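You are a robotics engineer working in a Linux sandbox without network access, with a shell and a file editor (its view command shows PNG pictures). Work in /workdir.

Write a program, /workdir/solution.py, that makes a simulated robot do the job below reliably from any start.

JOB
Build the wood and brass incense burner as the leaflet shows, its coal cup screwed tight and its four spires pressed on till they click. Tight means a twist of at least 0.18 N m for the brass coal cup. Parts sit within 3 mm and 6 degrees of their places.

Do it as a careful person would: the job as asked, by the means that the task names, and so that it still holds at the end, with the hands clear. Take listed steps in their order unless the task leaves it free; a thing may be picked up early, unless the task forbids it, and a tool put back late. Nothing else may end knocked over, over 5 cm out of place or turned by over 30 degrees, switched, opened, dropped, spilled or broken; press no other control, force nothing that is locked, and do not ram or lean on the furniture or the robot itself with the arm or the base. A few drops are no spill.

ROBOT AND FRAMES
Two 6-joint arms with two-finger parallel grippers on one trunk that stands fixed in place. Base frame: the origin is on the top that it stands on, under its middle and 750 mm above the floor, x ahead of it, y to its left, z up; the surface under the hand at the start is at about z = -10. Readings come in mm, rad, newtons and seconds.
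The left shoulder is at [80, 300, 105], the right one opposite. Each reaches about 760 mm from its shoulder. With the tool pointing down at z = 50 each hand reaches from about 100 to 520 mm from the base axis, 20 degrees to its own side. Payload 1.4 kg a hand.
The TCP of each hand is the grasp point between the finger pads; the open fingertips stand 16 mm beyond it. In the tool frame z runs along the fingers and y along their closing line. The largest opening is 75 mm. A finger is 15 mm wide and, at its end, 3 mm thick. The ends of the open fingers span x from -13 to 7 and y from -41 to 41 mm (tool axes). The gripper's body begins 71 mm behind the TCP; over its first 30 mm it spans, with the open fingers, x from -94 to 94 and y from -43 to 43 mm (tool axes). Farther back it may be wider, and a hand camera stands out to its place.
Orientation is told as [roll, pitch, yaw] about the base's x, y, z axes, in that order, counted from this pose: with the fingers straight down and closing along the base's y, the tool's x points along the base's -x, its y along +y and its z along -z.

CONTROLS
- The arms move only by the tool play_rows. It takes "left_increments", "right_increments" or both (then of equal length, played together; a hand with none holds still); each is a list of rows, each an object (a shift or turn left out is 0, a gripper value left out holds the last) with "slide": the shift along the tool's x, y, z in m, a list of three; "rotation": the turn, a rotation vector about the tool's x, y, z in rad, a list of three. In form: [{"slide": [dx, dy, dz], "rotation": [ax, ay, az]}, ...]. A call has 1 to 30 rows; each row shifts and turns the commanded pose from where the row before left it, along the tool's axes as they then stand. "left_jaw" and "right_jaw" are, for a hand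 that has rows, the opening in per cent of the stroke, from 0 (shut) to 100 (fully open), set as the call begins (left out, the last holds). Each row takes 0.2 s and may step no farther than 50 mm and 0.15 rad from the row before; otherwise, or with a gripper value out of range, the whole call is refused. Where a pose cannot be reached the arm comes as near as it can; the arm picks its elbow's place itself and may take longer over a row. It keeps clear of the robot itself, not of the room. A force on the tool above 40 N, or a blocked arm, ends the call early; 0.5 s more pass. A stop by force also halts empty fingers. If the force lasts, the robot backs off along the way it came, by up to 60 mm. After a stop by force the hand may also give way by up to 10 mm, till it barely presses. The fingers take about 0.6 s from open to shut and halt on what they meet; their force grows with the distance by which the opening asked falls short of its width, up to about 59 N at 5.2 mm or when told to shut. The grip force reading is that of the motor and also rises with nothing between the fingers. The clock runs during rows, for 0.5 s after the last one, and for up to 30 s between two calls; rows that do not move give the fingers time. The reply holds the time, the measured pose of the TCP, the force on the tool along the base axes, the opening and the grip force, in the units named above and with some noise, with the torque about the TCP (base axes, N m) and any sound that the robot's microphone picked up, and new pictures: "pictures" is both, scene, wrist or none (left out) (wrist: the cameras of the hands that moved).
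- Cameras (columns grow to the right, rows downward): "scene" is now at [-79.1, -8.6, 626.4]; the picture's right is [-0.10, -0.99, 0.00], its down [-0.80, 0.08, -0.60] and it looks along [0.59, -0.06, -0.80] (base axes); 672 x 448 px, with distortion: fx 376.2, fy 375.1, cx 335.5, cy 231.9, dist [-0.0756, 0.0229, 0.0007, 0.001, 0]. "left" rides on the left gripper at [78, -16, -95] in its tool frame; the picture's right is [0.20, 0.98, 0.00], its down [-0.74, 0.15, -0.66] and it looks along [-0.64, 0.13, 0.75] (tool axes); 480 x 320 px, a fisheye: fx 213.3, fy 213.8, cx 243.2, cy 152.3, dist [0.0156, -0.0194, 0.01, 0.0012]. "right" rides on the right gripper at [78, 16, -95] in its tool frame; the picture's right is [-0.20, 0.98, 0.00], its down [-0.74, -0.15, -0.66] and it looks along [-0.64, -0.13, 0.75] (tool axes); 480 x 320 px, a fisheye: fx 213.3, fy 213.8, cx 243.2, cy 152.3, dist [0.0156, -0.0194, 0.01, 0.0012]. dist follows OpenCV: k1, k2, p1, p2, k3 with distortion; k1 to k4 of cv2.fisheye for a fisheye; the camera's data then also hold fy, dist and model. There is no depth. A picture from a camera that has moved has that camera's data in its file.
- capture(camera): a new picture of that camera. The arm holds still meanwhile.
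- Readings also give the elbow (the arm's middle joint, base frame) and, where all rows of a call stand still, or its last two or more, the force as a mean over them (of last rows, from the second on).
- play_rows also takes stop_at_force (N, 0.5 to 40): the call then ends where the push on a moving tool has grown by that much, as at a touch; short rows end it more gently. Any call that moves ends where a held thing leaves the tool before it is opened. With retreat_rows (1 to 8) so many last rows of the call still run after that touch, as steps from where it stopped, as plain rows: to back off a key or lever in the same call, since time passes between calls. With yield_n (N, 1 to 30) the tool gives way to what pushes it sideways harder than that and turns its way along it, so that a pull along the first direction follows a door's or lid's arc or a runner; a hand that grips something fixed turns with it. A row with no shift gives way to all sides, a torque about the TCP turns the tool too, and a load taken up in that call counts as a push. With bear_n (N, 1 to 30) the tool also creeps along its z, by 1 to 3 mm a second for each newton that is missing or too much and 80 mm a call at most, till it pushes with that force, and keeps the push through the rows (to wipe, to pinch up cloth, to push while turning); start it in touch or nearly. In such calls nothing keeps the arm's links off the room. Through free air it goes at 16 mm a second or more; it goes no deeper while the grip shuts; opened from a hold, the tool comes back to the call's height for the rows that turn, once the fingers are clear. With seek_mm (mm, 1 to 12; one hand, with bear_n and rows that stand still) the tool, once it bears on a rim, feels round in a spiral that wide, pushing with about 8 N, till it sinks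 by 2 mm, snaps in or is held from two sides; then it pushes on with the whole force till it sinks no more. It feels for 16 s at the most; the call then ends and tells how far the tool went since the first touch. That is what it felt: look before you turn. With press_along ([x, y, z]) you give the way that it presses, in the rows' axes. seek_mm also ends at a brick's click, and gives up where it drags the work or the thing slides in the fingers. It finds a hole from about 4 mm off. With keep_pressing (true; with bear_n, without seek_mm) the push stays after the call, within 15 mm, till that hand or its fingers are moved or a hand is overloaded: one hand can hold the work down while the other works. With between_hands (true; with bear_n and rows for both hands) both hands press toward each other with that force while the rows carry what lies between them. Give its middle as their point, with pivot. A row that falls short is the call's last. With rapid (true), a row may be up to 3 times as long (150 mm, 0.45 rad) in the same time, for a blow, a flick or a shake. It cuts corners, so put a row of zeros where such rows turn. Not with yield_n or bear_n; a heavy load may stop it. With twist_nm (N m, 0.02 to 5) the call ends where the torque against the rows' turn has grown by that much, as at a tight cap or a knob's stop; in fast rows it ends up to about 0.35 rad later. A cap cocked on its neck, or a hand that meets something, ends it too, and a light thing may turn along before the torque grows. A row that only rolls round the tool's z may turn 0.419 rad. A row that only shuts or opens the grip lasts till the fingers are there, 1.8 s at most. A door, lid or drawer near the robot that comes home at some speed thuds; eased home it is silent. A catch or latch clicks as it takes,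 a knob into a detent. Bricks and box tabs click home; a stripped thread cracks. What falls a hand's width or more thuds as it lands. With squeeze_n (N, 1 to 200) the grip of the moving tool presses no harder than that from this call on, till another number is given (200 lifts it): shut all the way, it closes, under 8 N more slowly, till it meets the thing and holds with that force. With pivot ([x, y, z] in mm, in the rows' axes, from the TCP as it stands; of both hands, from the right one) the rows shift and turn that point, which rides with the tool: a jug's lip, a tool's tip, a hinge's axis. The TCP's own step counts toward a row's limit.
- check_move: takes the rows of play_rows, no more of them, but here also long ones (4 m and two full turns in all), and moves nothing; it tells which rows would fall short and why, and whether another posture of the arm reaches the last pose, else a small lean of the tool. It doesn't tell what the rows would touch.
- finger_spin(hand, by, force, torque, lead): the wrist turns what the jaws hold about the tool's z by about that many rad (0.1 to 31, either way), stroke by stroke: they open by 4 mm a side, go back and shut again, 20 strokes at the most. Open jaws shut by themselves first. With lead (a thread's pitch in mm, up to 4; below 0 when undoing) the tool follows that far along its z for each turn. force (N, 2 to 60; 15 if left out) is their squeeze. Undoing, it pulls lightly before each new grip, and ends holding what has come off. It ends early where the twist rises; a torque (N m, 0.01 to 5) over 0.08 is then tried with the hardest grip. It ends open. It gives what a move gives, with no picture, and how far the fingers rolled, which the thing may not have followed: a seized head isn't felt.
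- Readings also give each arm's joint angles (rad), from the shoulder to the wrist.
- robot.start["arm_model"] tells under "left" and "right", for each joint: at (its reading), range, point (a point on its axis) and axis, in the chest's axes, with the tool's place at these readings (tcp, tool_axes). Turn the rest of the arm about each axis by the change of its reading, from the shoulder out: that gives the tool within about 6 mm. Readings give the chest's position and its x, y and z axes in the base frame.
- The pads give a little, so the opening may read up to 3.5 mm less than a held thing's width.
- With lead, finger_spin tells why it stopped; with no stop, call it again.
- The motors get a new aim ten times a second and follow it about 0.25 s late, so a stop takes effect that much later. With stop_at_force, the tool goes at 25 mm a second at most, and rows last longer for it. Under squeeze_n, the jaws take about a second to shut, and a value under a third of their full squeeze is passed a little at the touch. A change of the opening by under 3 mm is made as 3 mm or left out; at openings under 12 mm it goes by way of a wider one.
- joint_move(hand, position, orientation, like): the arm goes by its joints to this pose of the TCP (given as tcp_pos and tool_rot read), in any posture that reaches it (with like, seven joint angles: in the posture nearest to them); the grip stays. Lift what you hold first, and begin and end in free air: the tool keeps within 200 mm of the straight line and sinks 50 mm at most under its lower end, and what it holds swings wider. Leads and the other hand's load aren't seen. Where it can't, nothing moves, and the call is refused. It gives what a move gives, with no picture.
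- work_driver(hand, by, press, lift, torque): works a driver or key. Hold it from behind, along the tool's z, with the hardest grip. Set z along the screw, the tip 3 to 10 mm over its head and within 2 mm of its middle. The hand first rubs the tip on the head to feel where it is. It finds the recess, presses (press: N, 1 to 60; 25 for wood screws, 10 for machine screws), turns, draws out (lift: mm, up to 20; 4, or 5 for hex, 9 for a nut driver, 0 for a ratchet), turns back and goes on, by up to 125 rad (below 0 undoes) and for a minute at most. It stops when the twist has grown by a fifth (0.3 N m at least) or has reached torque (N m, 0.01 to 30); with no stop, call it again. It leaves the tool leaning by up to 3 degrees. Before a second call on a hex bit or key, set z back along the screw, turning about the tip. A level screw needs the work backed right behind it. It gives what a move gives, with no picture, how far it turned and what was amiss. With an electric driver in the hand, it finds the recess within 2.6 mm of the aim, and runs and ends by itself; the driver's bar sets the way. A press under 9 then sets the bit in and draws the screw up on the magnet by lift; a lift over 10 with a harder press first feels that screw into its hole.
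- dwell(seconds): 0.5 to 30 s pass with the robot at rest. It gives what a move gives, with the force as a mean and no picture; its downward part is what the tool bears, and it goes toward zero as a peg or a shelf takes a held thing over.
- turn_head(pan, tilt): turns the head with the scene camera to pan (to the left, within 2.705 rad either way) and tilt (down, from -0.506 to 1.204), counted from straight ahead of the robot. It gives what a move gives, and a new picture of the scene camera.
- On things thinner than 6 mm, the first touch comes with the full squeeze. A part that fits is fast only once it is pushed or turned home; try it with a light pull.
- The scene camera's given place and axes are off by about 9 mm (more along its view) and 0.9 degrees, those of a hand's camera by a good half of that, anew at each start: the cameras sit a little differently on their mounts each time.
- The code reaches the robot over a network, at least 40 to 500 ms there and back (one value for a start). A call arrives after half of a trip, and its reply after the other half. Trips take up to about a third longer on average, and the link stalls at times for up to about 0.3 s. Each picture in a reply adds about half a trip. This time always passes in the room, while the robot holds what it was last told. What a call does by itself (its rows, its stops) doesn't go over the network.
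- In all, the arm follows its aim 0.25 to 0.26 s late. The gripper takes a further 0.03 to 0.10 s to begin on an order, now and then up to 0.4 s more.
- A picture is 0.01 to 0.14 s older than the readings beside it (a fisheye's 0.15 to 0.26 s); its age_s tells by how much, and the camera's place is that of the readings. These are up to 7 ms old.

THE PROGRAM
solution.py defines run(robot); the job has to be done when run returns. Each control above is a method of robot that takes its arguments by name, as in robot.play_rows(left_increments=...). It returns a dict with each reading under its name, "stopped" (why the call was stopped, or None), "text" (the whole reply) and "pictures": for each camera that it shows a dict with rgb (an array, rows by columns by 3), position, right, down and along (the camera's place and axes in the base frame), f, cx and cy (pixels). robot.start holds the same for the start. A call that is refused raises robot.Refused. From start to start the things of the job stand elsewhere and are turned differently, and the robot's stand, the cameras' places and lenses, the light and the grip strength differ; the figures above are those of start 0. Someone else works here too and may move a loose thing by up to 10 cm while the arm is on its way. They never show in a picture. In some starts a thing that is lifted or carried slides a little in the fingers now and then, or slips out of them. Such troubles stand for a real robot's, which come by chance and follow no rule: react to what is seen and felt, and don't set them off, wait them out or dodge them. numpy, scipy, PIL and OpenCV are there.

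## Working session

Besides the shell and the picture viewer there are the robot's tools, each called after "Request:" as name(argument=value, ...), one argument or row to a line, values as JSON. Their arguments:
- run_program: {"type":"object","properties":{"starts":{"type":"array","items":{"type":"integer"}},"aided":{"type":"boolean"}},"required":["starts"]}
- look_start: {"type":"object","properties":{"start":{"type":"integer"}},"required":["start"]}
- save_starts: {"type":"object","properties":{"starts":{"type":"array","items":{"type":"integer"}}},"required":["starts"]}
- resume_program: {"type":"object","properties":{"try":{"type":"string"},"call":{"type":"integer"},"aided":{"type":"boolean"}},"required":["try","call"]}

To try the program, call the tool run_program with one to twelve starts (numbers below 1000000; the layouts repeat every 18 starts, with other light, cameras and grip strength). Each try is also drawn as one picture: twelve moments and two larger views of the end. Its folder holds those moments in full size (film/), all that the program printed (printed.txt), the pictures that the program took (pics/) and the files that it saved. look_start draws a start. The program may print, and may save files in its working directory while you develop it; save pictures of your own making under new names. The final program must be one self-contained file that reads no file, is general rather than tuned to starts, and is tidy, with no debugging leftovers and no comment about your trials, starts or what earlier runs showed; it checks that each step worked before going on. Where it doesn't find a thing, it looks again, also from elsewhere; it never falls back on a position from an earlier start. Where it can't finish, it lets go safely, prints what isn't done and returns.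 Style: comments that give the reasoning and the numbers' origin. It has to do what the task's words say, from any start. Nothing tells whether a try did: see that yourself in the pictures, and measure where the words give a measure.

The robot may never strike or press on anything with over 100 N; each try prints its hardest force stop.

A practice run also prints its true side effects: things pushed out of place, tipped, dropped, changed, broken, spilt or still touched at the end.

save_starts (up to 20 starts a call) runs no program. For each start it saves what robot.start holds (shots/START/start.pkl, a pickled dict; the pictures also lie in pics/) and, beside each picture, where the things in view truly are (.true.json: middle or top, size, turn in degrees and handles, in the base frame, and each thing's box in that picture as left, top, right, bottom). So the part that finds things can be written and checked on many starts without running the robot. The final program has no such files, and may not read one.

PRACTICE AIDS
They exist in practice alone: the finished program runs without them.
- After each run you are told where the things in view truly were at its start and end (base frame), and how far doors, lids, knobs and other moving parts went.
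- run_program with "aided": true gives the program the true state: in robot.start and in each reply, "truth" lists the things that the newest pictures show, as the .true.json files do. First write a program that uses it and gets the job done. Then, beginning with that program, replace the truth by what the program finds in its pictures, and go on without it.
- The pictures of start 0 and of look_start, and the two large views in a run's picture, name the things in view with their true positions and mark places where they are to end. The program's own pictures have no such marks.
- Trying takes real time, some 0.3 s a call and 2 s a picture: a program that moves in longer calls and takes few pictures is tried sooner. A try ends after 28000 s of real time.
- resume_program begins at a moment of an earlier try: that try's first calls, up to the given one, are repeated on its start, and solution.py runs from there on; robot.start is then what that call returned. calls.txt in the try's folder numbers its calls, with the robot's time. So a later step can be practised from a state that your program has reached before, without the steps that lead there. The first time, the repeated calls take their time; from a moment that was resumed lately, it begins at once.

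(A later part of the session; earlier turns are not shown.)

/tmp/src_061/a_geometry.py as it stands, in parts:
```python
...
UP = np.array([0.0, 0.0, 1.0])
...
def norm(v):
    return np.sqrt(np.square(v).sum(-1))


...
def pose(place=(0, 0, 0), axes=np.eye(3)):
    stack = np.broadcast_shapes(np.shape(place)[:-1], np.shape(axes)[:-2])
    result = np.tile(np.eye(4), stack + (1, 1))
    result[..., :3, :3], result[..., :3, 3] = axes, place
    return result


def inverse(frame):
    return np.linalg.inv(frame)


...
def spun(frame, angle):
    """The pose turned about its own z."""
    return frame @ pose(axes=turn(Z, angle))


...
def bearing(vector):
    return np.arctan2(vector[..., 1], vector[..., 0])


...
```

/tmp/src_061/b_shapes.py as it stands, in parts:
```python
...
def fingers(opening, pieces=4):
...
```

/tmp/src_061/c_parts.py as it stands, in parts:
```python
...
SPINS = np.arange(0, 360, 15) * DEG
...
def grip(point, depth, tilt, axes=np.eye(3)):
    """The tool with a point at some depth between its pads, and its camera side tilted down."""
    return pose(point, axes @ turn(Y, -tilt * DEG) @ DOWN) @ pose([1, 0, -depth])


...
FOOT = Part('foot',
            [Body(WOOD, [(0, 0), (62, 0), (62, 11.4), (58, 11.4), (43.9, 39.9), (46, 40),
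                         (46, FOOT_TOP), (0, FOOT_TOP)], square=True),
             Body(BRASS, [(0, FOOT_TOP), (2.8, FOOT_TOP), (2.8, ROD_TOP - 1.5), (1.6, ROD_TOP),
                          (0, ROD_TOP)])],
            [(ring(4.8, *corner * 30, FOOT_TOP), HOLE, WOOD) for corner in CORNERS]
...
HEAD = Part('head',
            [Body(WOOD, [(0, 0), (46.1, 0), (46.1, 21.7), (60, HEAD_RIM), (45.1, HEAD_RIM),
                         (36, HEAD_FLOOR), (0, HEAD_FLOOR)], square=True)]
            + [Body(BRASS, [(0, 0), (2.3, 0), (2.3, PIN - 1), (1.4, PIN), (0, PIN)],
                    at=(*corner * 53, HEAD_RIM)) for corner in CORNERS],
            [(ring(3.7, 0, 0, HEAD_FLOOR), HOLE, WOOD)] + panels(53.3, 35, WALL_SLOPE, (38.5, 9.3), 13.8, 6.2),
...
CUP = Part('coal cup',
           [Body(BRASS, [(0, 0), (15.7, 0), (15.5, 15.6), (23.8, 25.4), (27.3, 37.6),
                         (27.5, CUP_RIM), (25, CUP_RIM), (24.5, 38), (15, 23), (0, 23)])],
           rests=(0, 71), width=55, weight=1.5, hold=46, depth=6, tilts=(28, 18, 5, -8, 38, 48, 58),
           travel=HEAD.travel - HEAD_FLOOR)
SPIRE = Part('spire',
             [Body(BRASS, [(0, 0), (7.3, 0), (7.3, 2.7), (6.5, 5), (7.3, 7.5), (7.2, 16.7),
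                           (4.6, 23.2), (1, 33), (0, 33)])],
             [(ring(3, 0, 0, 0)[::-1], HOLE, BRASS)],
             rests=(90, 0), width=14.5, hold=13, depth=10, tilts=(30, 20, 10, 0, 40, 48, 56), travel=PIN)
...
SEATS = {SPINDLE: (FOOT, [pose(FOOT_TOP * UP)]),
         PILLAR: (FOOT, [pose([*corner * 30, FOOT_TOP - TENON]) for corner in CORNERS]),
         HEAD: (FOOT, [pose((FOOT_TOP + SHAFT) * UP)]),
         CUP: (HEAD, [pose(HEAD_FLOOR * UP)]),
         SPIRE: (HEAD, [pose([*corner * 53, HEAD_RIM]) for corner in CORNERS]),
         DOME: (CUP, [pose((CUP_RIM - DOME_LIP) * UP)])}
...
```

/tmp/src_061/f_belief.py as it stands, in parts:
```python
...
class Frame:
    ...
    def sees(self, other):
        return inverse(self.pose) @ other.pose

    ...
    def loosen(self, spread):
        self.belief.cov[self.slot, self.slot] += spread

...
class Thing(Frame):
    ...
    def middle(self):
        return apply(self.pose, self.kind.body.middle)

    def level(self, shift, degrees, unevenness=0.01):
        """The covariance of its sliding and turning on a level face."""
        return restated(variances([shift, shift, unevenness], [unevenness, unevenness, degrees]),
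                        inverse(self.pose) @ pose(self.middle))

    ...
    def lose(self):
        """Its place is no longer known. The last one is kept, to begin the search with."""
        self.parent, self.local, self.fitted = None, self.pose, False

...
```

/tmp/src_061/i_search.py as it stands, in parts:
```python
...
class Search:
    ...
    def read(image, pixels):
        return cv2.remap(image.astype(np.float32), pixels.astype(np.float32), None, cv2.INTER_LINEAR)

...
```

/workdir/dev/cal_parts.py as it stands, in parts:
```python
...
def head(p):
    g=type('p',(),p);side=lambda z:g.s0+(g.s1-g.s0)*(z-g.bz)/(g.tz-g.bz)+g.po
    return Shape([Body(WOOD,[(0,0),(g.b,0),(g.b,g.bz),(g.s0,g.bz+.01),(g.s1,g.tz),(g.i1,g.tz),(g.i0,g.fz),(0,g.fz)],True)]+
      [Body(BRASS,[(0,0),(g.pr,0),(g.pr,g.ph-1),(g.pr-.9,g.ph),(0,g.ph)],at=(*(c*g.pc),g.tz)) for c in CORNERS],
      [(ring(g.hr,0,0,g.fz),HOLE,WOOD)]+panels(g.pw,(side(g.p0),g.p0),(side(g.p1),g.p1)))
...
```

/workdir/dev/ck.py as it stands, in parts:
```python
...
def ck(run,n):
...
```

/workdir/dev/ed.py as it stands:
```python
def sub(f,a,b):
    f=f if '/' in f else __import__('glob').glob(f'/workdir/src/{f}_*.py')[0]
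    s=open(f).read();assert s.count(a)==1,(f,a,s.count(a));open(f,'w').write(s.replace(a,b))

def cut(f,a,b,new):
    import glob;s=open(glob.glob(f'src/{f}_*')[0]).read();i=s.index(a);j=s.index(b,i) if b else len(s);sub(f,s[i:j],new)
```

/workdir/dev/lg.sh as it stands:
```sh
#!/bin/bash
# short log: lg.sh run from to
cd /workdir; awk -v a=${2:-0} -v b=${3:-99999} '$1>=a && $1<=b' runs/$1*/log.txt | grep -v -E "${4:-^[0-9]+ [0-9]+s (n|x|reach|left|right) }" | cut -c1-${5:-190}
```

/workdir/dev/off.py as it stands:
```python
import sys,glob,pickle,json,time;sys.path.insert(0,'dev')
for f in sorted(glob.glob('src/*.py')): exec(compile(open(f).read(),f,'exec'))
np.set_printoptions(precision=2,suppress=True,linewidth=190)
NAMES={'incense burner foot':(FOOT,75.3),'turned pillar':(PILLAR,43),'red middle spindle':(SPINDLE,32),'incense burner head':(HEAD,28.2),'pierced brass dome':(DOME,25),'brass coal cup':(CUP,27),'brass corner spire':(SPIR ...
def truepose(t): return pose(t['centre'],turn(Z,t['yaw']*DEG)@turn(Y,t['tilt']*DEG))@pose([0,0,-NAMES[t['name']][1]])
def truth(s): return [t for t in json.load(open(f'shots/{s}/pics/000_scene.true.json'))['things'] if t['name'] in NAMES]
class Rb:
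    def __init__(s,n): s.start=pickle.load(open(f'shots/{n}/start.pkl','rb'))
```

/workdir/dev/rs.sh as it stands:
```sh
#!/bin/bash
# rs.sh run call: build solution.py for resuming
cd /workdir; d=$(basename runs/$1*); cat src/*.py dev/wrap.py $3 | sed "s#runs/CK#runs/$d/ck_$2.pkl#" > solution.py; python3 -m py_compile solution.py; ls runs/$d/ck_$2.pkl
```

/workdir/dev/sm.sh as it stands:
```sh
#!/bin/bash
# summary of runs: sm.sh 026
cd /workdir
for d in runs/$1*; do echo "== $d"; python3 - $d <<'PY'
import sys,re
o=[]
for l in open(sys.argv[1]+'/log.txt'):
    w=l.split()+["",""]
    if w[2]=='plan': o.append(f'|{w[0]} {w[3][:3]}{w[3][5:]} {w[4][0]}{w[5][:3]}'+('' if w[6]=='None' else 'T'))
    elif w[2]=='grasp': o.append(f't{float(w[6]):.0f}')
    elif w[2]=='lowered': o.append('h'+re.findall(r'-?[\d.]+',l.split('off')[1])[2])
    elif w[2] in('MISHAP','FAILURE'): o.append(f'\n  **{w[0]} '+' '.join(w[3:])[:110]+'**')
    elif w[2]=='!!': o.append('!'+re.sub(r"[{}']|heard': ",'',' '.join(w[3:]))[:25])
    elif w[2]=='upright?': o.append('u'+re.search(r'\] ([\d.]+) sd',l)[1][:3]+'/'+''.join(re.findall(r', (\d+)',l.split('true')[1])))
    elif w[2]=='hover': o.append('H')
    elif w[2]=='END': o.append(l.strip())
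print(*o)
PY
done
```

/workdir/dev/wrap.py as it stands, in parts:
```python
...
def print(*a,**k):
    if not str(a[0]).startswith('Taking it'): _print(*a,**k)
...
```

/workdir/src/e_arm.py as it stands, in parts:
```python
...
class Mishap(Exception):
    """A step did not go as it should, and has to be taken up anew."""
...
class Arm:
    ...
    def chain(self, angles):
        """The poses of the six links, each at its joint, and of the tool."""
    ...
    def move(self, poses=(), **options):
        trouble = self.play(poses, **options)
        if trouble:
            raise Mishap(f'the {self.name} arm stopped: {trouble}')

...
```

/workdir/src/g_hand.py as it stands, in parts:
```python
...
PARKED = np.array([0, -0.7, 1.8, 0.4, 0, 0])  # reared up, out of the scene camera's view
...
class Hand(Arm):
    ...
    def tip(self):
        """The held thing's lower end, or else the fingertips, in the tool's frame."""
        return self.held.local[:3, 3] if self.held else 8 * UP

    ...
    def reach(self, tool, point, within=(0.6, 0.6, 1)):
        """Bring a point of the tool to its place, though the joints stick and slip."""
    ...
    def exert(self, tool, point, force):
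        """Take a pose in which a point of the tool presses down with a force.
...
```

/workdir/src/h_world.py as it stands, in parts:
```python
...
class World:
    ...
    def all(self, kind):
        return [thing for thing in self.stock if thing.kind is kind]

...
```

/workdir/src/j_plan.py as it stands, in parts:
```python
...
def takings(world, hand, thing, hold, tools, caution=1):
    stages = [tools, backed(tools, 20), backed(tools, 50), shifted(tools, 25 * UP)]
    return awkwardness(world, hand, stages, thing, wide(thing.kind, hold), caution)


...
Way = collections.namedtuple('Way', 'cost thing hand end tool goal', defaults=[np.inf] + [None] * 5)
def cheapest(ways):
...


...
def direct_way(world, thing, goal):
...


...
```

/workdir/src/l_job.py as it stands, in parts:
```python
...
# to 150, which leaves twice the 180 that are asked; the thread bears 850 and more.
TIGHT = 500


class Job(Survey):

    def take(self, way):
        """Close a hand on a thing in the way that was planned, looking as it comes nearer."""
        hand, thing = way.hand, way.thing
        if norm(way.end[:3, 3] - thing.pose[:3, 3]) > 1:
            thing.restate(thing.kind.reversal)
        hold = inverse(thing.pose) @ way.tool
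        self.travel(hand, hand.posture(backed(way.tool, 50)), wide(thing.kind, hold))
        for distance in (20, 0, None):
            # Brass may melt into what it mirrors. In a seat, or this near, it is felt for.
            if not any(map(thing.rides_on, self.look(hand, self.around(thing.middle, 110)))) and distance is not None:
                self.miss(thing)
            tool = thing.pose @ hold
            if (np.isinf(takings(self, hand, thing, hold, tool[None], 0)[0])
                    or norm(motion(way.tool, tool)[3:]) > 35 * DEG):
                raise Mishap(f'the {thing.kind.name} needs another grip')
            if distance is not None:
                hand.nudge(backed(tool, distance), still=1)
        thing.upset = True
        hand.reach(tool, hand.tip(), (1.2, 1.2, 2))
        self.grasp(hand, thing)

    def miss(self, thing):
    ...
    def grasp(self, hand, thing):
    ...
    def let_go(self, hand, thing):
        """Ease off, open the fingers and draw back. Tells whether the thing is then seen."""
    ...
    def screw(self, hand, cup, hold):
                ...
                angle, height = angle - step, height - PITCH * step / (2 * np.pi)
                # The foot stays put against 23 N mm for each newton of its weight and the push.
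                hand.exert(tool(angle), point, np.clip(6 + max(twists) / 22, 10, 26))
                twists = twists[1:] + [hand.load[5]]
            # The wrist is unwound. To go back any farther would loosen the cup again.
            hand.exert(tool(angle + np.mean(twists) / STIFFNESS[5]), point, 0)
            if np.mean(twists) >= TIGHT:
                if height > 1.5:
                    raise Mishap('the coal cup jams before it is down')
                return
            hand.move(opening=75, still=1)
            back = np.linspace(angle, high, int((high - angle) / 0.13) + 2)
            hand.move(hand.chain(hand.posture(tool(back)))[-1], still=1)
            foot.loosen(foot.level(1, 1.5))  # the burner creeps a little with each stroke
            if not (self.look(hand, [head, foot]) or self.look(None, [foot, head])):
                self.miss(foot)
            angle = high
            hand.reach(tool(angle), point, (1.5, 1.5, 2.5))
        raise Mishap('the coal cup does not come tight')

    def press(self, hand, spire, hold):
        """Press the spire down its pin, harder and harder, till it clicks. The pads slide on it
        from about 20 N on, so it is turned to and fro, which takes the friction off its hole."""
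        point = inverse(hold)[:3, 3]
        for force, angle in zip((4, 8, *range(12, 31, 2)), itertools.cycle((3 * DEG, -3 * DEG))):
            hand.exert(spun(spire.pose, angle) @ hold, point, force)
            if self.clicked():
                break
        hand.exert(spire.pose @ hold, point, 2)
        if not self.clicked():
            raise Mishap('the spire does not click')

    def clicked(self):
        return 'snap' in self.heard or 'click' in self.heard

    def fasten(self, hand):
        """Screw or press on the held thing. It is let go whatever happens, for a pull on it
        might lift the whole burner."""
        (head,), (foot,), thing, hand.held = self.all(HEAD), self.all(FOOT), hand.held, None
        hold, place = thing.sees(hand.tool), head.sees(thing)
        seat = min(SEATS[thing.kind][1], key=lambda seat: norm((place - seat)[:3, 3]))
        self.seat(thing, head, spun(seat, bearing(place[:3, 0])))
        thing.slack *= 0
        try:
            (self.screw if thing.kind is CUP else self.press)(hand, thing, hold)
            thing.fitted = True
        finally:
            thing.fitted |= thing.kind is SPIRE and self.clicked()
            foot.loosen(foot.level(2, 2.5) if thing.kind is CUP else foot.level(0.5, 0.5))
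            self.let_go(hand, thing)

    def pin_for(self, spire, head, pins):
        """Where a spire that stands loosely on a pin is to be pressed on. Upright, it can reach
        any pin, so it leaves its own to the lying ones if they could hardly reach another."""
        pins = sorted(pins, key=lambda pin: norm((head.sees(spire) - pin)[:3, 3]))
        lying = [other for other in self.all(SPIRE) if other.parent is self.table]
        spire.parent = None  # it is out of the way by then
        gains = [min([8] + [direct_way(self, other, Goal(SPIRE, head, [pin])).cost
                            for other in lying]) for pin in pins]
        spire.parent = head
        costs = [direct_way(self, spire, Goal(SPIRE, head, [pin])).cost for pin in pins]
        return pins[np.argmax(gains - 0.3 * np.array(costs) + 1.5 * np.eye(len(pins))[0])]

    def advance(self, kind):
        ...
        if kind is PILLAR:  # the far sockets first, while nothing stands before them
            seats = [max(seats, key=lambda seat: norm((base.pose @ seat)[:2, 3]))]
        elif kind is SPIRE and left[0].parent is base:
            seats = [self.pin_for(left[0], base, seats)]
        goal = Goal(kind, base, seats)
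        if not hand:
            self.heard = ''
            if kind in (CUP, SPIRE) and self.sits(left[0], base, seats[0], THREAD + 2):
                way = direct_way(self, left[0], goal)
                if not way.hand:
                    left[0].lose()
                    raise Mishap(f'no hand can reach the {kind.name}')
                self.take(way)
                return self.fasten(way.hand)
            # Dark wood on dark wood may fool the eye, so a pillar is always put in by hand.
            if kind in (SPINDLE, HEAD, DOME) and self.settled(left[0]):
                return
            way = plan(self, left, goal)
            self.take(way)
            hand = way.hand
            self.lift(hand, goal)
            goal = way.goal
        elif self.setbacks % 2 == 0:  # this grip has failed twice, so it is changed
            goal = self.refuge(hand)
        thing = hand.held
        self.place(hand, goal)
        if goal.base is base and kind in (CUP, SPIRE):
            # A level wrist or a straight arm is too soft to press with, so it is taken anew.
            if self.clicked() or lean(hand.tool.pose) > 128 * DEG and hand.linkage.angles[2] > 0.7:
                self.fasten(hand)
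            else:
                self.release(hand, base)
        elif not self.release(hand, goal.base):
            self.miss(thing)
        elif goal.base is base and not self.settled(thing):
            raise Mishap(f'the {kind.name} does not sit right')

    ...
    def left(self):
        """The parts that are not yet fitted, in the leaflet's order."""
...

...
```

```bash
cd /workdir && cat src/j_plan.py
```

```text
# --------------------------------------------------------------------------------------
# Planning: which hand takes a thing how, so that it can also put it where it is to go.
# Costs are about 1 for an awkward but sound choice, and infinite for an impossible one.
# --------------------------------------------------------------------------------------

def wide(kind, hold):
    """The opening in which a hand comes to a thing and leaves it."""
    return min(kind.span(hold) + (12 if kind is SPIRE else 18), 75)


def backed(tools, distance):
    """Tools drawn back, half along the fingers and half upward: the grasp stays in view."""
    return shifted(tools, distance * unit(UP - tools[..., :3, 2]))


def awkwardness(world, hand, stages, thing, opening=75, caution=1):
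    """The cost of each of some alternatives, given the tool's poses (stages x alternatives).

    A plan is made with caution, so that it still holds when things are seen better."""
    postures = hand.posture(np.array(stages))
    # The joints' true stops lie 0.035 rad beyond the ends that the robot keeps its readings to.
    spare = np.minimum(room(postures), room(postures + hand.linkage.bend(postures)) + 0.02).min(0)
    costs = np.full(len(spare), np.inf)
    able = spare > 0.01 + 0.03 * caution
    if able.any():
        postures = postures[:, able]
        gap = world.clearance(hand, postures, opening, [thing]).min(0)
        stretch = np.maximum(1 - postures[0, :, 2], 0)  # a straight arm is soft and inexact
        balks = sum(2 * np.exp(-norm(postures - other).min(0) / 0.3) for other in hand.balked)
        costs[able] = (3 * np.exp(-spare[able] / 0.07) + postures[0, :, 4:] ** 2 @ [0.4, 0.08]
                       + np.where(gap > 1.5 * caution - 0.5, 6 * np.exp(-gap / 4), np.inf)
                       + stretch + caution * balks)
    # After setbacks chance has a say, so that the same failing choice is not made for ever.
    return costs + 0.3 * caution * min(world.setbacks, 4) * world.dice.random(len(costs))


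def grips(kind, frame, cramped):
    """The ways to hold a thing that rests in a pose: its own pose (which end counts as its
    top), the grip, the tool's poses that give that grip, and its cost."""
    ends = [frame, frame @ kind.reversal] if kind in (PILLAR, SPINDLE) else [frame]
    for end in ends:
        if lean(end) < 20 * DEG:
            for hold, cost in kind.grips:
                yield end, hold, spun(end, kind.spins) @ hold, cost
        elif lean(end) < 150 * DEG and not kind.body.square:
            # Where room is short, the hand may lean aside, or take a spire by base and tip.
            skews = range(0, 360, 90 if cramped and kind is SPIRE else 180)
            rolls = np.array([0, 13, -13] if cramped else [0]) * DEG
            for skew, tilt, roll in itertools.product(skews, range(-52, 53, 13), rolls):
                endwise = skew % 180 > 0
                point = kind.body.middle if endwise else UP * kind.hold
                # The fingertips, 16 mm past the TCP and 11 wide, stay 1.5 mm over the table.
                height = apply(kind.resting(lean(end) / DEG, 0), point)[2] - 1.5
                height -= 5.5 * abs(np.sin(tilt * DEG)) + (kind.width / 2 + 3) * abs(roll)
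                depth = max(kind.depth, 16 - height / np.cos(tilt * DEG))
                axes = turn(Z, bearing(end[:3, 2]) + skew * DEG) @ turn(X, roll)
                tool = grip(apply(end, point), depth, tilt, axes)
                if depth < 14:
                    yield end, inverse(end) @ tool, tool[None], (tilt / 40) ** 2 + 2 * endwise + 8 * abs(roll)


def takings(world, hand, thing, hold, tools, caution=1):
    stages = [tools, backed(tools, 20), backed(tools, 50), shifted(tools, 25 * UP)]
    return awkwardness(world, hand, stages, thing, wide(thing.kind, hold), caution)


class Goal:
    """Seats on a base, in every spin, of which any will do for a kind of thing."""

    def __init__(self, kind, base, seats):
        self.base, self.travel = base, kind.travel if isinstance(base, Thing) else 5
        self.seats = np.concatenate([spun(seat, kind.spins) for seat in seats])


def puttings(world, hand, thing, hold, goal, caution=1):
    """The cost of putting a thing, held in some grip, into each seat of a goal."""
    seats = goal.base.pose @ goal.seats
    tools = seats @ hold
    above = shifted(tools, (goal.travel + 12) * UP)
    stages = [tools, backed(tools, 20), backed(tools, 45), above]
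    costs = awkwardness(world, hand, stages, thing, wide(thing.kind, hold), caution)
    if goal.base is not world.table and thing.kind.span(hold) != thing.kind.width:
        costs[:] = np.inf  # a pad covers its hole
    if np.isfinite(costs).any():  # the hand's camera should see where the thing goes in
        mouths = seats[:, :3, 3] + (goal.travel + 3) * UP
        sight = np.linspace(mouths, (above @ hand.camera.local)[:, :3, 3], 20)[2:14]
        costs += 0.7 * (world.gaps(sight, [thing]).min(0) < 4)
        if thing.kind is CUP and goal.base is not world.table:  # it needs room to be turned
            costs += 6 / (costs < costs.min() + 1.5).sum()
    return costs


Way = collections.namedtuple('Way', 'cost thing hand end tool goal', defaults=[np.inf] + [None] * 5)


def cheapest(ways):
    return min(ways, key=lambda way: way.cost, default=Way())


def ways_to_take(world, thing, frame, cramped=False):
    """All ways to take a thing from a pose, the best first."""
    ways = []
    for hand, (end, hold, tools, cost) in itertools.product(world.hands, grips(thing.kind, frame, cramped)):
        costs = cost + takings(world, hand, thing, hold, tools)
        if np.isfinite(costs.min()):
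            ways.append(Way(costs.min(), thing, hand, end, tools[costs.argmin()]))
    return sorted(ways, key=lambda way: way.cost)


def best_way(world, ways, goal):
    """Of some ways to take a thing, the best for bringing it straight to a goal."""
    best = Way()
    for way in ways:
        if way.cost < best.cost:
            costs = puttings(world, way.hand, way.thing, inverse(way.end) @ way.tool, goal)
            best = cheapest([best, way._replace(cost=way.cost + costs.min(), goal=goal)])
    return best


def direct_way(world, thing, goal):
    return best_way(world, ways_to_take(world, thing, thing.pose), goal)


def free_spots(world, thing):
    """Poses in which a thing can rest on the table between the arms, the best places first."""
    kind = thing.kind
    places = np.array([[x, y, 0] for x in range(200, 461, 35) for y in range(-175, 176, 35)])
    disc = np.vstack([ring(share * kind.body.extent, 0, 0, 8) for share in (0.2, 0.6, 1)])
    free = world.gaps(apply(world.table.pose, places[:, None] + disc), [thing]).min(1)
    for _ in range(4):
        best = (np.minimum(free, 45) - norm(places - [290, 0, 0]) / 20).argmax()
        if free[best] < 15:
            break
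        place = places[best]
        free[norm(places - place) < 90] = -np.inf
        if kind in (PILLAR, SPIRE):  # these stand too unsteadily
            yield from (pose(place + kind.radius * UP, turn(Z, SPINS[::3]) @ turn(Y, np.pi / 2))
                        @ pose(-kind.body.middle))
        else:
            yield from pose(place, turn(Z, SPINS[:6 if kind.body.square else 1:2]))


def any_way(world, things, goal):
    """The best way for one of some things to a goal, or to a spot from which it can go on."""
    best = cheapest(direct_way(world, thing, goal) for thing in things)
    detour = 3.0  # setting down and taking up again is worth avoiding
    for thing in things:
        ways = ways_to_take(world, thing, thing.pose, True) if best.cost > detour + 2.5 else []
        best = cheapest([best, best_way(world, ways, goal)])
        for spot in free_spots(world, thing):
            if not ways or best.cost < ways[0].cost + detour + 2.5:
                break
            first = best_way(world, ways[:20], Goal(thing.kind, world.table, [spot]))
            if first.cost + detour < best.cost:
                second = best_way(world, ways_to_take(world, thing, world.table.pose @ spot), goal)
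                best = cheapest([best, first._replace(cost=first.cost + detour + second.cost)])
        if best.hand:
            break
    return best


def plan(world, things, goal):
    """If there is no way, go nearer to the robot's body: it keeps clear of that by itself."""
    for need in (0, 6, 12):
        world.daring = need + 2 * min(world.setbacks, 4)
        way = any_way(world, things, goal)
        if way.hand:
            return way
    things[0].lose()  # perhaps it was seen wrongly
    raise Mishap(f'no hand can bring the {things[0].kind.name} to its place')
```

```bash
cd /workdir && rm -rf /tmp/src_069 && cp -r src /tmp/src_069 && grep -n -A4 "^FINGER_SECTIONS" src/*.py && cat dev/ed.py dev/x8.py && python3 - <<'E'
exec(open('dev/ed.py').read())
sub('l','''    def take(self, way):
        """Close a hand on a thing in the way that was planned, looking as it comes nearer."""''','''    def approach(self, way):
        """Bring an open hand round a thing as was planned, looking as it comes nearer."""''')
sub('l','''        hand.reach(tool, hand.tip(), (1.2, 1.2, 2))
        self.grasp(hand, thing)
''','''        hand.reach(tool, hand.tip(), (1.2, 1.2, 2))
''')
cut('l','    def press(self, hand, spire, hold):','    def pin_for(','''    def press(self, hand, spire, hold):
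        """Press the spire down its pin, harder and harder, till it clicks."""
        point = inverse(hold)[:3, 3]
        for force in range(4, 38, 3):  # push fits take up to 25 N
            hand.exert(spire.pose @ hold, point, force)
            if self.clicked():
                break
        hand.exert(spire.pose @ hold, point, 2)

    def clicked(self):
        return 'snap' in self.heard or 'click' in self.heard

    def fasten(self, hand, thing):
        """Screw or press on the thing between the fingers. It is let go whatever happens, for a
        pull on it might lift the whole burner."""
        (head,), (foot,), hand.held = self.all(HEAD), self.all(FOOT), None
        hold, place = thing.sees(hand.tool), head.sees(thing)
        seat = min(SEATS[thing.kind][1], key=lambda seat: norm((place - seat)[:3, 3]))
        self.seat(thing, head, spun(seat, bearing(place[:3, 0])))
        thing.slack *= 0
        try:
            try:
                (self.screw if thing.kind is CUP else self.press)(hand, thing, hold)
            finally:
                foot.loosen(foot.level(2, 2.5) if thing.kind is CUP else foot.level(0.5, 0.5))
                self.let_go(hand, thing)
        finally:  # a spire may go home as late as when the fingers open
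            thing.fitted |= thing.kind is SPIRE and self.clicked()
        if not thing.fitted:
            raise Mishap('the spire does not click')

    def fasten_anew(self, thing, goal):
        """Come back to the cup or a spire that stands loosely in its place, and fasten it."""
        fork = fork_way(self, thing) if thing.kind is SPIRE else Way()
        way = fork if fork.hand else direct_way(self, thing, goal)
        if not way.hand:
            thing.lose()
            raise Mishap(f'no hand can reach the {thing.kind.name}')
        self.approach(way)
        if fork.hand:
            way.hand.move(opening=FORK, still=7)
        else:
            self.grasp(way.hand, thing)
        self.fasten(way.hand, thing)

''')
sub('l','''                    raise Mishap('the coal cup jams before it is down')
                return
''','''                    raise Mishap('the coal cup jams before it is down')
                cup.fitted = True
                return
''')
sub('l','''                way = direct_way(self, left[0], goal)
                if not way.hand:
                    left[0].lose()
                    raise Mishap(f'no hand can reach the {kind.name}')
                self.take(way)
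                return self.fasten(way.hand)
''','''                return self.fasten_anew(left[0], goal)
''')
sub('l','''            self.take(way)
            hand = way.hand
''','''            hand = way.hand
            self.approach(way)
            self.grasp(hand, way.thing)
''')
sub('l','''                self.fasten(hand)
            else:''','''                self.fasten(hand, thing)
            else:''')
sub('l','''                self.fasten(hand)
            elif''','''                self.fasten(hand, thing)
            elif''')
sub('j','''def free_spots(''','''def fork_way(world, spire):
    """The best way to set the fingertips astride an upright spire's point, like a fork.

    Pads slide down a spire from about 20 N on, but a fork wedges on its cone. The tool has to
    be nearly upright, or the cone would slip out along the fingers' ends."""
    ways = []
    for hand, tilt in itertools.product(world.hands, (0, 7, -7, 14, -14)):
        hold = grip(UP * (SPIRE.height - 4), 16, tilt)
        tools = spun(spire.pose, SPINS) @ hold
        costs = (tilt / 10) ** 2 + takings(world, hand, spire, hold, tools)
        if np.isfinite(costs.min()):
            ways.append(Way(costs.min(), spire, hand, spire.pose, tools[costs.argmin()]))
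    return cheapest(ways)


def free_spots(''')
sub('l','''TIGHT = 500
''','''TIGHT = 500
FORK = 6  # the opening that takes a spire's cone 5 mm below its point
''')
E
grep -n "\.take(\|\.fasten(" src/*.py dev/*.py
```

```text
src/b_shapes.py:170:FINGER_SECTIONS = [(16, -5.6, 5.3, 0.15, 2.75), (3.9, -16.6, 5.3, 0.15, 5.0),
src/b_shapes.py-171-                   (-11, -30.5, 5.3, 1.0, 7.65), (-42, -58.5, 5.6, 2.9, 20.4),
src/b_shapes.py-172-                   (-66, -80, 6, 3, 26)]
src/b_shapes.py-173-
src/b_shapes.py-174-
def sub(f,a,b):
    f=f if '/' in f else __import__('glob').glob(f'/workdir/src/{f}_*.py')[0]
    s=open(f).read();assert s.count(a)==1,(f,a,s.count(a));open(f,'w').write(s.replace(a,b))

def cut(f,a,b,new):
    import glob;s=open(glob.glob(f'src/{f}_*')[0]).read();i=s.index(a);j=s.index(b,i) if b else len(s);sub(f,s[i:j],new)
_pr=Job.press
def xp(s,*a): _pr(s,*a);raise Failure('done')
Job.press=xp
src/l_job.py:269:        self.fasten(way.hand, thing)
src/l_job.py:315:                self.fasten(hand, thing)
src/l_job.py:368:                self.fasten(hand, thing)
```

```bash
cd /workdir && dev/rs.sh 066_start112 508
```

```text
runs/066_start112/ck_508.pkl
```

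Request:
resume_program(
  try="066_start112",
  call=508,
  aided=true,
)

```text
start 112: the program ran to its end; ended at 1076 s after 154 calls; force stops 0; side effects: none; picture: runs/070_start112/film.png
truly, at the start (base frame, mm): incense burner foot middle [284.0, -118.0, 72.0], turned 11.0 degrees; turned pillar middle [373.0, 164.0, 48.0], turned -90.0 degrees; turned pillar middle [373.0, 112.0, 48.0], turned -90.0 degrees; turned pillar middle [321.0, 164.0, 48.0], turned -90.0 degrees; turned pillar middle [321.0, 112.0, 48.0], turned -90.0 degrees; red middle spindle middle [359.0, 292.0, 28.0], turned -28.0 degrees; incense burner head middle [249.0, -399.0, 24.0], turned -147.0 degrees; pierced brass dome middle [513.0, -202.0, 21.0], turned 109.0 degrees; brass coal cup middle [522.0, -103.0, 23.0], turned 49.0 degrees; brass corner spire middle [335.0, -11.0, 4.0], turned -158.0 degrees; brass corner spire middle [323.0, 239.0, 4.0], turned 90.0 degrees; brass corner spire middle [158.0, 38.0, 4.0], turned 113.0 degrees; brass corner spire middle [310.0, 316.0, 4.0], turned 32.0 degrees; pillar holder middle [347.0, 138.0, 6.0], turned -90.0 degrees; leaflet middle [597.0, 206.0, 129.0], turned -107.0 degrees; tin of brass polish middle [647.0, -496.0, 10.0], turned -84.0 degrees
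truly, at the end (base frame, mm): incense burner foot middle [285.0, -120.0, 72.0], turned 12.0 degrees; turned pillar middle [250.0, -96.0, 82.0], turned -93.0 degrees; turned pillar middle [261.0, -155.0, 82.0], turned -109.0 degrees; incense burner head middle [285.0, -120.0, 142.0], turned 10.0 degrees; pierced brass dome middle [513.0, -202.0, 21.0], turned 109.0 degrees; brass coal cup middle [285.0, -120.0, 163.0], turned -16.0 degrees; brass corner spire middle [335.0, -11.0, 4.0], turned -158.0 degrees; brass corner spire middle [323.0, 239.0, 4.0], turned 90.0 degrees; brass corner spire middle [224.0, -77.0, 180.0], turned -130.0 degrees; brass corner spire middle [310.0, 316.0, 4.0], turned 32.0 degrees
FAILURE too many moves have failed
```

```bash
cd /workdir && dev/sm.sh 070; dev/lg.sh 070 508 565 'zzz' 170 | head -50
```

```text
== runs/070_start112
t31 
  **536 the spire does not click  ** t30 !snap   !pop   |558 spi3 l1.2 
  **566 the left hand met something on its way  ** |568 spi3 l1.3 
  **575 the left hand met something on its way  ** |577 spi3 l1.8 
  **584 the left hand met something on its way  ** |586 spi3 l1.8 
  **593 the left hand met something on its way  ** |595 spi3 l2.2 
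  **602 the left hand met something on its way  ** |604 spi3 l2.1 
  **611 the left hand met something on its way  ** |613 spi0 l2.0 
  **621 the left hand met something on its way  ** |623 spi0 l2.2 
  **630 the left hand met something on its way  ** |632 spi3 l1.7 
  **640 the left hand met something on its way  ** |642 spi0 l2.0 
  **649 the left hand met something on its way  ** |651 spi3 l1.5 
  **658 the left hand met something on its way  ** 
  **660 too many moves have failed  ** 662 1076s END cpu 26.1
508 0s ADVANCE spire
508 0s sits spire2 True [-0.1 0. -0.6] 1.08
509 835s TRUE pill(251,-96,82 y-94 t0) pill(262,-155,82 y-109 t0) spir(323,239,4 y90 t90) spir(226,-77,180 y-126 t0) spir(310,316,4 y32 t90)
513 842s   pic1 l: foot+97(2.0,1.7) head+94(0.4,-0.7) cup+53(0.1,-0.1) spire2+0(0.3,-0.1) pilla1+0(0.1,-0.0) pilla3+79(0.1,-0.0) pilla2+84(0.2,0.3)
515 845s   pic2 l: foot+95(0.3,0.4) head+91(0.1,-0.3) cup-31 pilla1+0(0.1,-0.0) spire2+0(0.3,-0.0) pilla2+93(0.2,0.3) pilla3+85(0.1,-0.1)
517 848s   pic3 l: foot+96(0.8,0.5) head+82(0.1,-0.1) cup-25 pilla1+0(0.0,-0.0) spire2-0 pilla3+91(0.1,-0.0) pilla2+96(0.2,0.3)
519 851s reach 2 [ 0.3 0.9 -0.9] push [ 1. -0.2 -2. ]
520 853s TRUE spir(223,-78,180 y-130 t3)
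520 853s grasp left spire2 tilt 30.51 push [ 0.9 -0.3 -2.6] tz -18 -10 F [ 1. -1. -0.9] w 13.7
521 855s x (4,) off [ 0.1 0.8 -1.2] [ 0.1 -0.3 -0.2] push [-0.1 0. -3.7] tz 22 -40 F [ 0.6 2.8 -4.6] w 13.7
522 856s x (7,) off [-0.1 1.1 -1.6] [ 0.1 -0.4 -0.4] push [-0.1 0.1 -6.6] tz 38 30 F [-0.2 1. -7. ] w 13.7
523 857s x (10,) off [ 0.6 0.9 -2. ] [ 0.1 -0.4 -0.4] push [-0.2 0.2 -9.5] tz 56 30 F [ -1. 3.1 -11.4] w 13.7
524 859s x (13,) off [ 1.3 2.1 -3. ] [ 0.6 -0.8 -0.4] push [ -0.2 0.1 -12.3] tz 54 -20 F [ 0.3 -1.2 -9.4] w 13.7
525 860s x (16,) off [ 0.1 2.9 -3.6] [ 0.7 -0.8 -0.5] push [ -0. 0.3 -15.2] tz 36 -40 F [ -0.5 1.2 -16.8] w 13.7
526 862s x (19,) off [ 1.5 2.8 -4.2] [ 0.8 -1. -0.3] push [ -0.2 0.3 -18.1] tz 35 20 F [ 0.6 0.3 -16.9] w 13.7
527 863s x (22,) off [ 2.6 4.2 -6.6] [ 1.2 -1.2 -0.5] push [ -0.3 0.5 -20.6] tz 65 -20 F [ 0.1 1.2 -21.2] w 13.7
528 864s x (25,) off [ 2.5 3.8 -10.8] [ 1.6 -1.6 -0.5] push [ -0.7 1.3 -22.2] tz 65 -10 F [ -0.1 -0.3 -20.9] w 13.7
529 866s x (28,) off [ 1.8 4.7 -11.4] [ 1.8 -1.7 -0.7] push [ -0.7 1.4 -25.1] tz 80 -70 F [ 0.2 -2.6 -23.2] w 13.7
530 867s x (31,) off [ 2.6 4.1 -11.7] [ 1.9 -1.8 -0.5] push [ -0.8 1.6 -28. ] tz 63 -20 F [ 0.6 0.5 -27.8] w 13.7
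531 868s x (34,) off [ 3.3 4.5 -12.5] [ 2.1 -2. -0.6] push [ -1. 1.8 -30.9] tz 81 20 F [ 0.8 -0.5 -29.1] w 13.7
532 870s x (37,) off [ 3.4 4.7 -13. ] [ 2. -2. -0.6] push [ -1. 2. -33.8] tz 82 10 F [ 0.7 -0.6 -33.5] w 13.7
533 876s x (2,) off [-0.3 0.8 -0.6] [0.2 0. 0. ] push [ 0.1 0.1 -1.9] tz -19 -30 F [-0.3 1.8 -4.2] w 13.7
536 880s   pic4 l: foot+96(2.2,-0.3) head+92(0.1,-0.3) cup-39 spire2+0(1.1,-0.4) pilla1+0(0.1,-0.0) pilla3+86(0.0,-0.0) pilla2+91(0.1,0.1)
536 880s MISHAP the spire does not click
536 880s DISENGAGE
537 883s ADVANCE spire
537 883s sits spire2 True [-0.2 -0.1 0.9] 0.63
540 888s   pic5 l: foot+94(0.4,-0.1) head+93(0.1,-0.3) cup+73(0.0,0.0) spire2+0(0.5,-0.2) pilla1+0(0.0,-0.0) pilla2+94(0.1,0.1) pilla3+78(0.0,-0.0)
542 890s   pic6 l: foot+94(0.8,0.5) head+84(0.1,-0.2) cup-23 spire2+0(0.2,-0.2) pilla1+0(0.0,-0.0) pilla2+96(0.1,0.2) pilla3+90(0.0,-0.0)
544 893s   pic7 l: foot+95(1.0,0.5) head+79(0.0,-0.0) cup+45(0.0,0.0) spire2+0(0.2,-0.1) pilla1+0(0.0,-0.0) pilla2+92(0.1,0.2) pilla3+90(0.0,-0.0)
546 897s reach 2 [ 0.7 0.5 -0.3] push [-0.2 -0.2 -0.1]
547 899s grasp left spire2 tilt 30.27 push [-0.2 -0.1 -0.5] tz 75 10 F [-0.4 0.9 -0.4] w 13.7
548 901s x (4,) off [0.2 0.5 0.7] [ 0.1 0.2 -0.1] push [ 0.1 -0.1 -4.3] tz 23 10 F [ 0.2 -0.7 -4.3] w 13.7
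549 902s x (7,) off [0.6 0.6 0.4] [ 0.2 0.2 -0.1] push [ 0. -0.1 -7.2] tz 38 20 F [-0.7 1. -7.7] w 13.7
550 904s x (10,) off [ 0.6 1.1 -0.3] [ 0.2 0.1 -0.1] push [ 0. -0. -10.] tz 23 -20 F [ 0.1 -0.1 -10.2] w 13.7
551 905s x (13,) off [-0.4 1.6 -1. ] [ 0.6 -0.2 -0.2] push [ 0.2 0. -12.8] tz 1 -50 F [ -0.8 -0.3 -13.9] w 13.7
552 906s x (16,) off [ 1.4 2.1 -1.5] [ 0.6 -0.3 -0.2] push [ -0. -0. -15.8] tz 40 20 F [ -1.3 0.9 -16.5] w 13.7
553 908s x (19,) off [ 2.5 2.5 -2.4] [ 1. -0.6 -0.1] push [ -0.1 -0. -18.6] tz 27 40 F [ 1.8 -2.7 -17. ] w 13.7
554 909s !! {'heard': 'snap'}
554 909s x (22,) off [ 3. 3.4 -4.9] [ 1.1 -1.2 -0.2] push [ -0.3 0.3 -21. ] tz 14 60 F [ -0.4 1.6 -23. ] w 13.7
555 913s !! {'heard': 'pop'}
555 913s x (2,) off [1.3 0. 1.3] [-0.1 -0.1 0.2] push [ 0. -0.3 -2.4] tz -24 -20 F [-0.2 1.8 -4.1] w 13.7
558 917s   pic8 l: foot+94(1.0,0.0) head+90(0.1,-0.4) cup-32 spire2+0(1.2,-0.5) pilla1+0(0.0,-0.0) pilla2+95(0.1,0.1) pilla3+82(0.0,0.0)
558 917s ADVANCE spire
558 917s plan spire3 left 1.23 None 0.29
561 925s   pic9 l: spire3+89(1.0,-0.0) spire0+98(0.3,-0.4)
563 927s   pic10 l: spire3+96(0.4,0.2) spire0+97(0.3,-0.4)
565 929s   pic11 l: spire3+85(0.7,-0.0) spire0+97(0.3,-0.1)
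```

```bash
cd /workdir && grep -B4 -A2 "'pop'" runs/*/log.txt | cut -c6-175 | head -60; dev/lg.sh 070 565 567 zzz
```

```text
064_start98/log.txt-961 1559s hover [80, -130, 60]
064_start98/log.txt-964 1563s   pic136 l: holde+92(1.3,-0.5)
064_start98/log.txt-964 1563s FAILURE the foot cannot be found
064_start98/log.txt-966 1570s place right spire3 table
064_start98/log.txt:967 1577s !! {'heard': 'pop'}
064_start98/log.txt-967 1577s TRUE foot(354,-156,59 y79 t91) pill(334,-131,89 y150 t91) pill(334,-132,29 y149 t91) pill(386,-162,89 y150 t91) pill(386,-163,29 y149 t91) s
064_start98/log.txt-970 1578s   pic137 r: spire3-5 holde+73(1.8,-0.1)

070_start112/log.txt-552 906s x (16,) off [ 1.4 2.1 -1.5] [ 0.6 -0.3 -0.2] push [ -0. -0. -15.8] tz 40 20 F [ -1.3 0.9 -16.5] w 13.7
070_start112/log.txt-553 908s x (19,) off [ 2.5 2.5 -2.4] [ 1. -0.6 -0.1] push [ -0.1 -0. -18.6] tz 27 40 F [ 1.8 -2.7 -17. ] w 13.7
070_start112/log.txt-554 909s !! {'heard': 'snap'}
070_start112/log.txt-554 909s x (22,) off [ 3. 3.4 -4.9] [ 1.1 -1.2 -0.2] push [ -0.3 0.3 -21. ] tz 14 60 F [ -0.4 1.6 -23. ] w 13.7
070_start112/log.txt:555 913s !! {'heard': 'pop'}
070_start112/log.txt-555 913s x (2,) off [1.3 0. 1.3] [-0.1 -0.1 0.2] push [ 0. -0.3 -2.4] tz -24 -20 F [-0.2 1.8 -4.1] w 13.7
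070_start112/log.txt-558 917s   pic8 l: foot+94(1.0,0.0) head+90(0.1,-0.4) cup-32 spire2+0(1.2,-0.5) pilla1+0(0.0,-0.0) pilla2+95(0.1,0.1) pilla3+82(0.0,0.0)
565 929s   pic11 l: spire3+85(0.7,-0.0) spire0+97(0.3,-0.1)
566 931s MISHAP the left hand met something on its way
566 931s DISENGAGE
```

```bash
cd /workdir && cat dev/ck.py; cat > dev/t1.py <<'E'
import sys;sys.argv=['','070_start112','508']
exec(open('dev/ck.py').read())
E
python3 dev/t1.py
```

```text
exec(open('dev/off.py').read())
KINDS=[k for k,_ in NAMES.values()]
def ck(run,n):
    d=glob.glob(f'runs/{run}*')[0]
    class R: start=pickle.load(open(d+'/start.pkl','rb'))
    w=Job(R);S=pickle.load(open(f'{d}/ck_{n}.pkl','rb'));fr=w.belief.frames
    for f,(p,k,v) in zip(fr,S['frames']): f.parent=None if p is None else fr[p];vars(f).update(v)
    w.belief.cov=S['cov'];w.setbacks=S['setbacks']
    for h,(c,l,t) in zip(w.hands,S['hands']): h.command,h.adrift,h.held=c,l,None if t is None else fr[t];h.read=c
    return w
```

```bash
cd /workdir && cat > dev/t1.py <<'E'
exec(open('dev/ck.py').read())
import re
tilts=(-55,-47,-40,0,7,14,18,22,26,30)
print(tilts)
for d in sorted(glob.glob('runs/066*')):
    L=open(d+'/log.txt').read();m=re.findall(r'^(\d+) \d+s ADVANCE dome',L,re.M)
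    if not m: continue
    w=ck(d[5:],m[0]);o=[]
    for h in w.hands: h.read=h.command=h.chain(PARKED)[-1]
    for s in w.all(SPIRE):
        r=''
        for tilt in tilts:
            hold = grip(UP * (SPIRE.height - 4), 16, tilt) if tilt>-20 else grip(UP * (SPIRE.height - 4), 8, tilt)@pose([12,0,0])
            tools = spun(s.pose, SPINS) @ hold
            c=min(takings(w,h,s,hold,tools).min() for h in w.hands)
            r+='-' if np.isinf(c) else str(int(min(c,9)))
        o.append(r[:3]+'.'+r[3:])
    print(d[14:],w.all(FOOT)[0].middle[:2].round(),*o)
E
python3 dev/t1.py; sed -n 160,199p src/b_shapes.py
```

```text
(-55, -47, -40, 0, 7, 14, 18, 22, 26, 30)
104 [399.  87.] 111.-----00 110.-----10 011.----100 2--.------1
105 [ 338. -173.] 322.-----00 11-.-----00 11-.----100 115.----100
106 [206. -31.] 001.----000 001.----100 211.-----00 111.----000
107 [ 295. -211.] 001.----000 111.----000 ---.-----10 -1-.-----10
108 [416. -94.] 111.-----10 11-.-----00 23-.------- 1--.------0
109 [310. -32.] 001.-----00 111.----100 001.----100 ---.-----10
111 [ 401. -192.] ---.------0 ---.----100 1-2.-----00 112.-----00
113 [257. -14.] 011.-----00 -21.----100 001.----100 011.----100
114 [ 203. -206.] ---.----100 ---.------- 111.------0 ---.------1
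115 [ 308. -422.] ---.-----00 ---.-----00 000.----100 001.----100

    def trace(self, eye, rays):
        slope = rays @ self.planes[:, :3].T + 1e-12
        t = -(self.planes[:, :3] @ eye + self.planes[:, 3]) / slope
        enter, leave = np.where(slope < 0, t, 0).max(1), np.where(slope > 0, t, np.inf).min(1)
        return np.where(enter < leave, enter, np.inf)


# A finger's cross-sections from the tip back, fitted to the hand cameras' pictures:
# z, rear x, front x, and the inner and outer y counted from the pad.
FINGER_SECTIONS = [(16, -5.6, 5.3, 0.15, 2.75), (3.9, -16.6, 5.3, 0.15, 5.0),
                   (-11, -30.5, 5.3, 1.0, 7.65), (-42, -58.5, 5.6, 2.9, 20.4),
                   (-66, -80, 6, 3, 26)]


@functools.lru_cache(None)
def fingers(opening, pieces=4):
    blocks = []
    for side in (1, -1):
        cuts = [np.array([[x, side * (opening / 2 + y), z] for x, y in
                          ((rear, inner), (front, inner), (front, outer), (rear, outer))])
                for z, rear, front, inner, outer in FINGER_SECTIONS]
        blocks += [Block(FINGER, cuts[i], cuts[i + 1], i == 0) for i in range(pieces)]
    return Shape(blocks)


class Balls:
    """Balls that stand in for an arm where it hides things."""

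    material = FINGER

    def __init__(self, middles, radii):
        self.middles, self.radii = middles, radii

    def trace(self, eye, rays):
        ahead = rays @ (self.middles - eye).T
        inside = self.radii ** 2 + ahead ** 2 - norm(self.middles - eye) ** 2
        return np.where((inside > 0) & (ahead > 0), ahead, np.inf).min(1)
```

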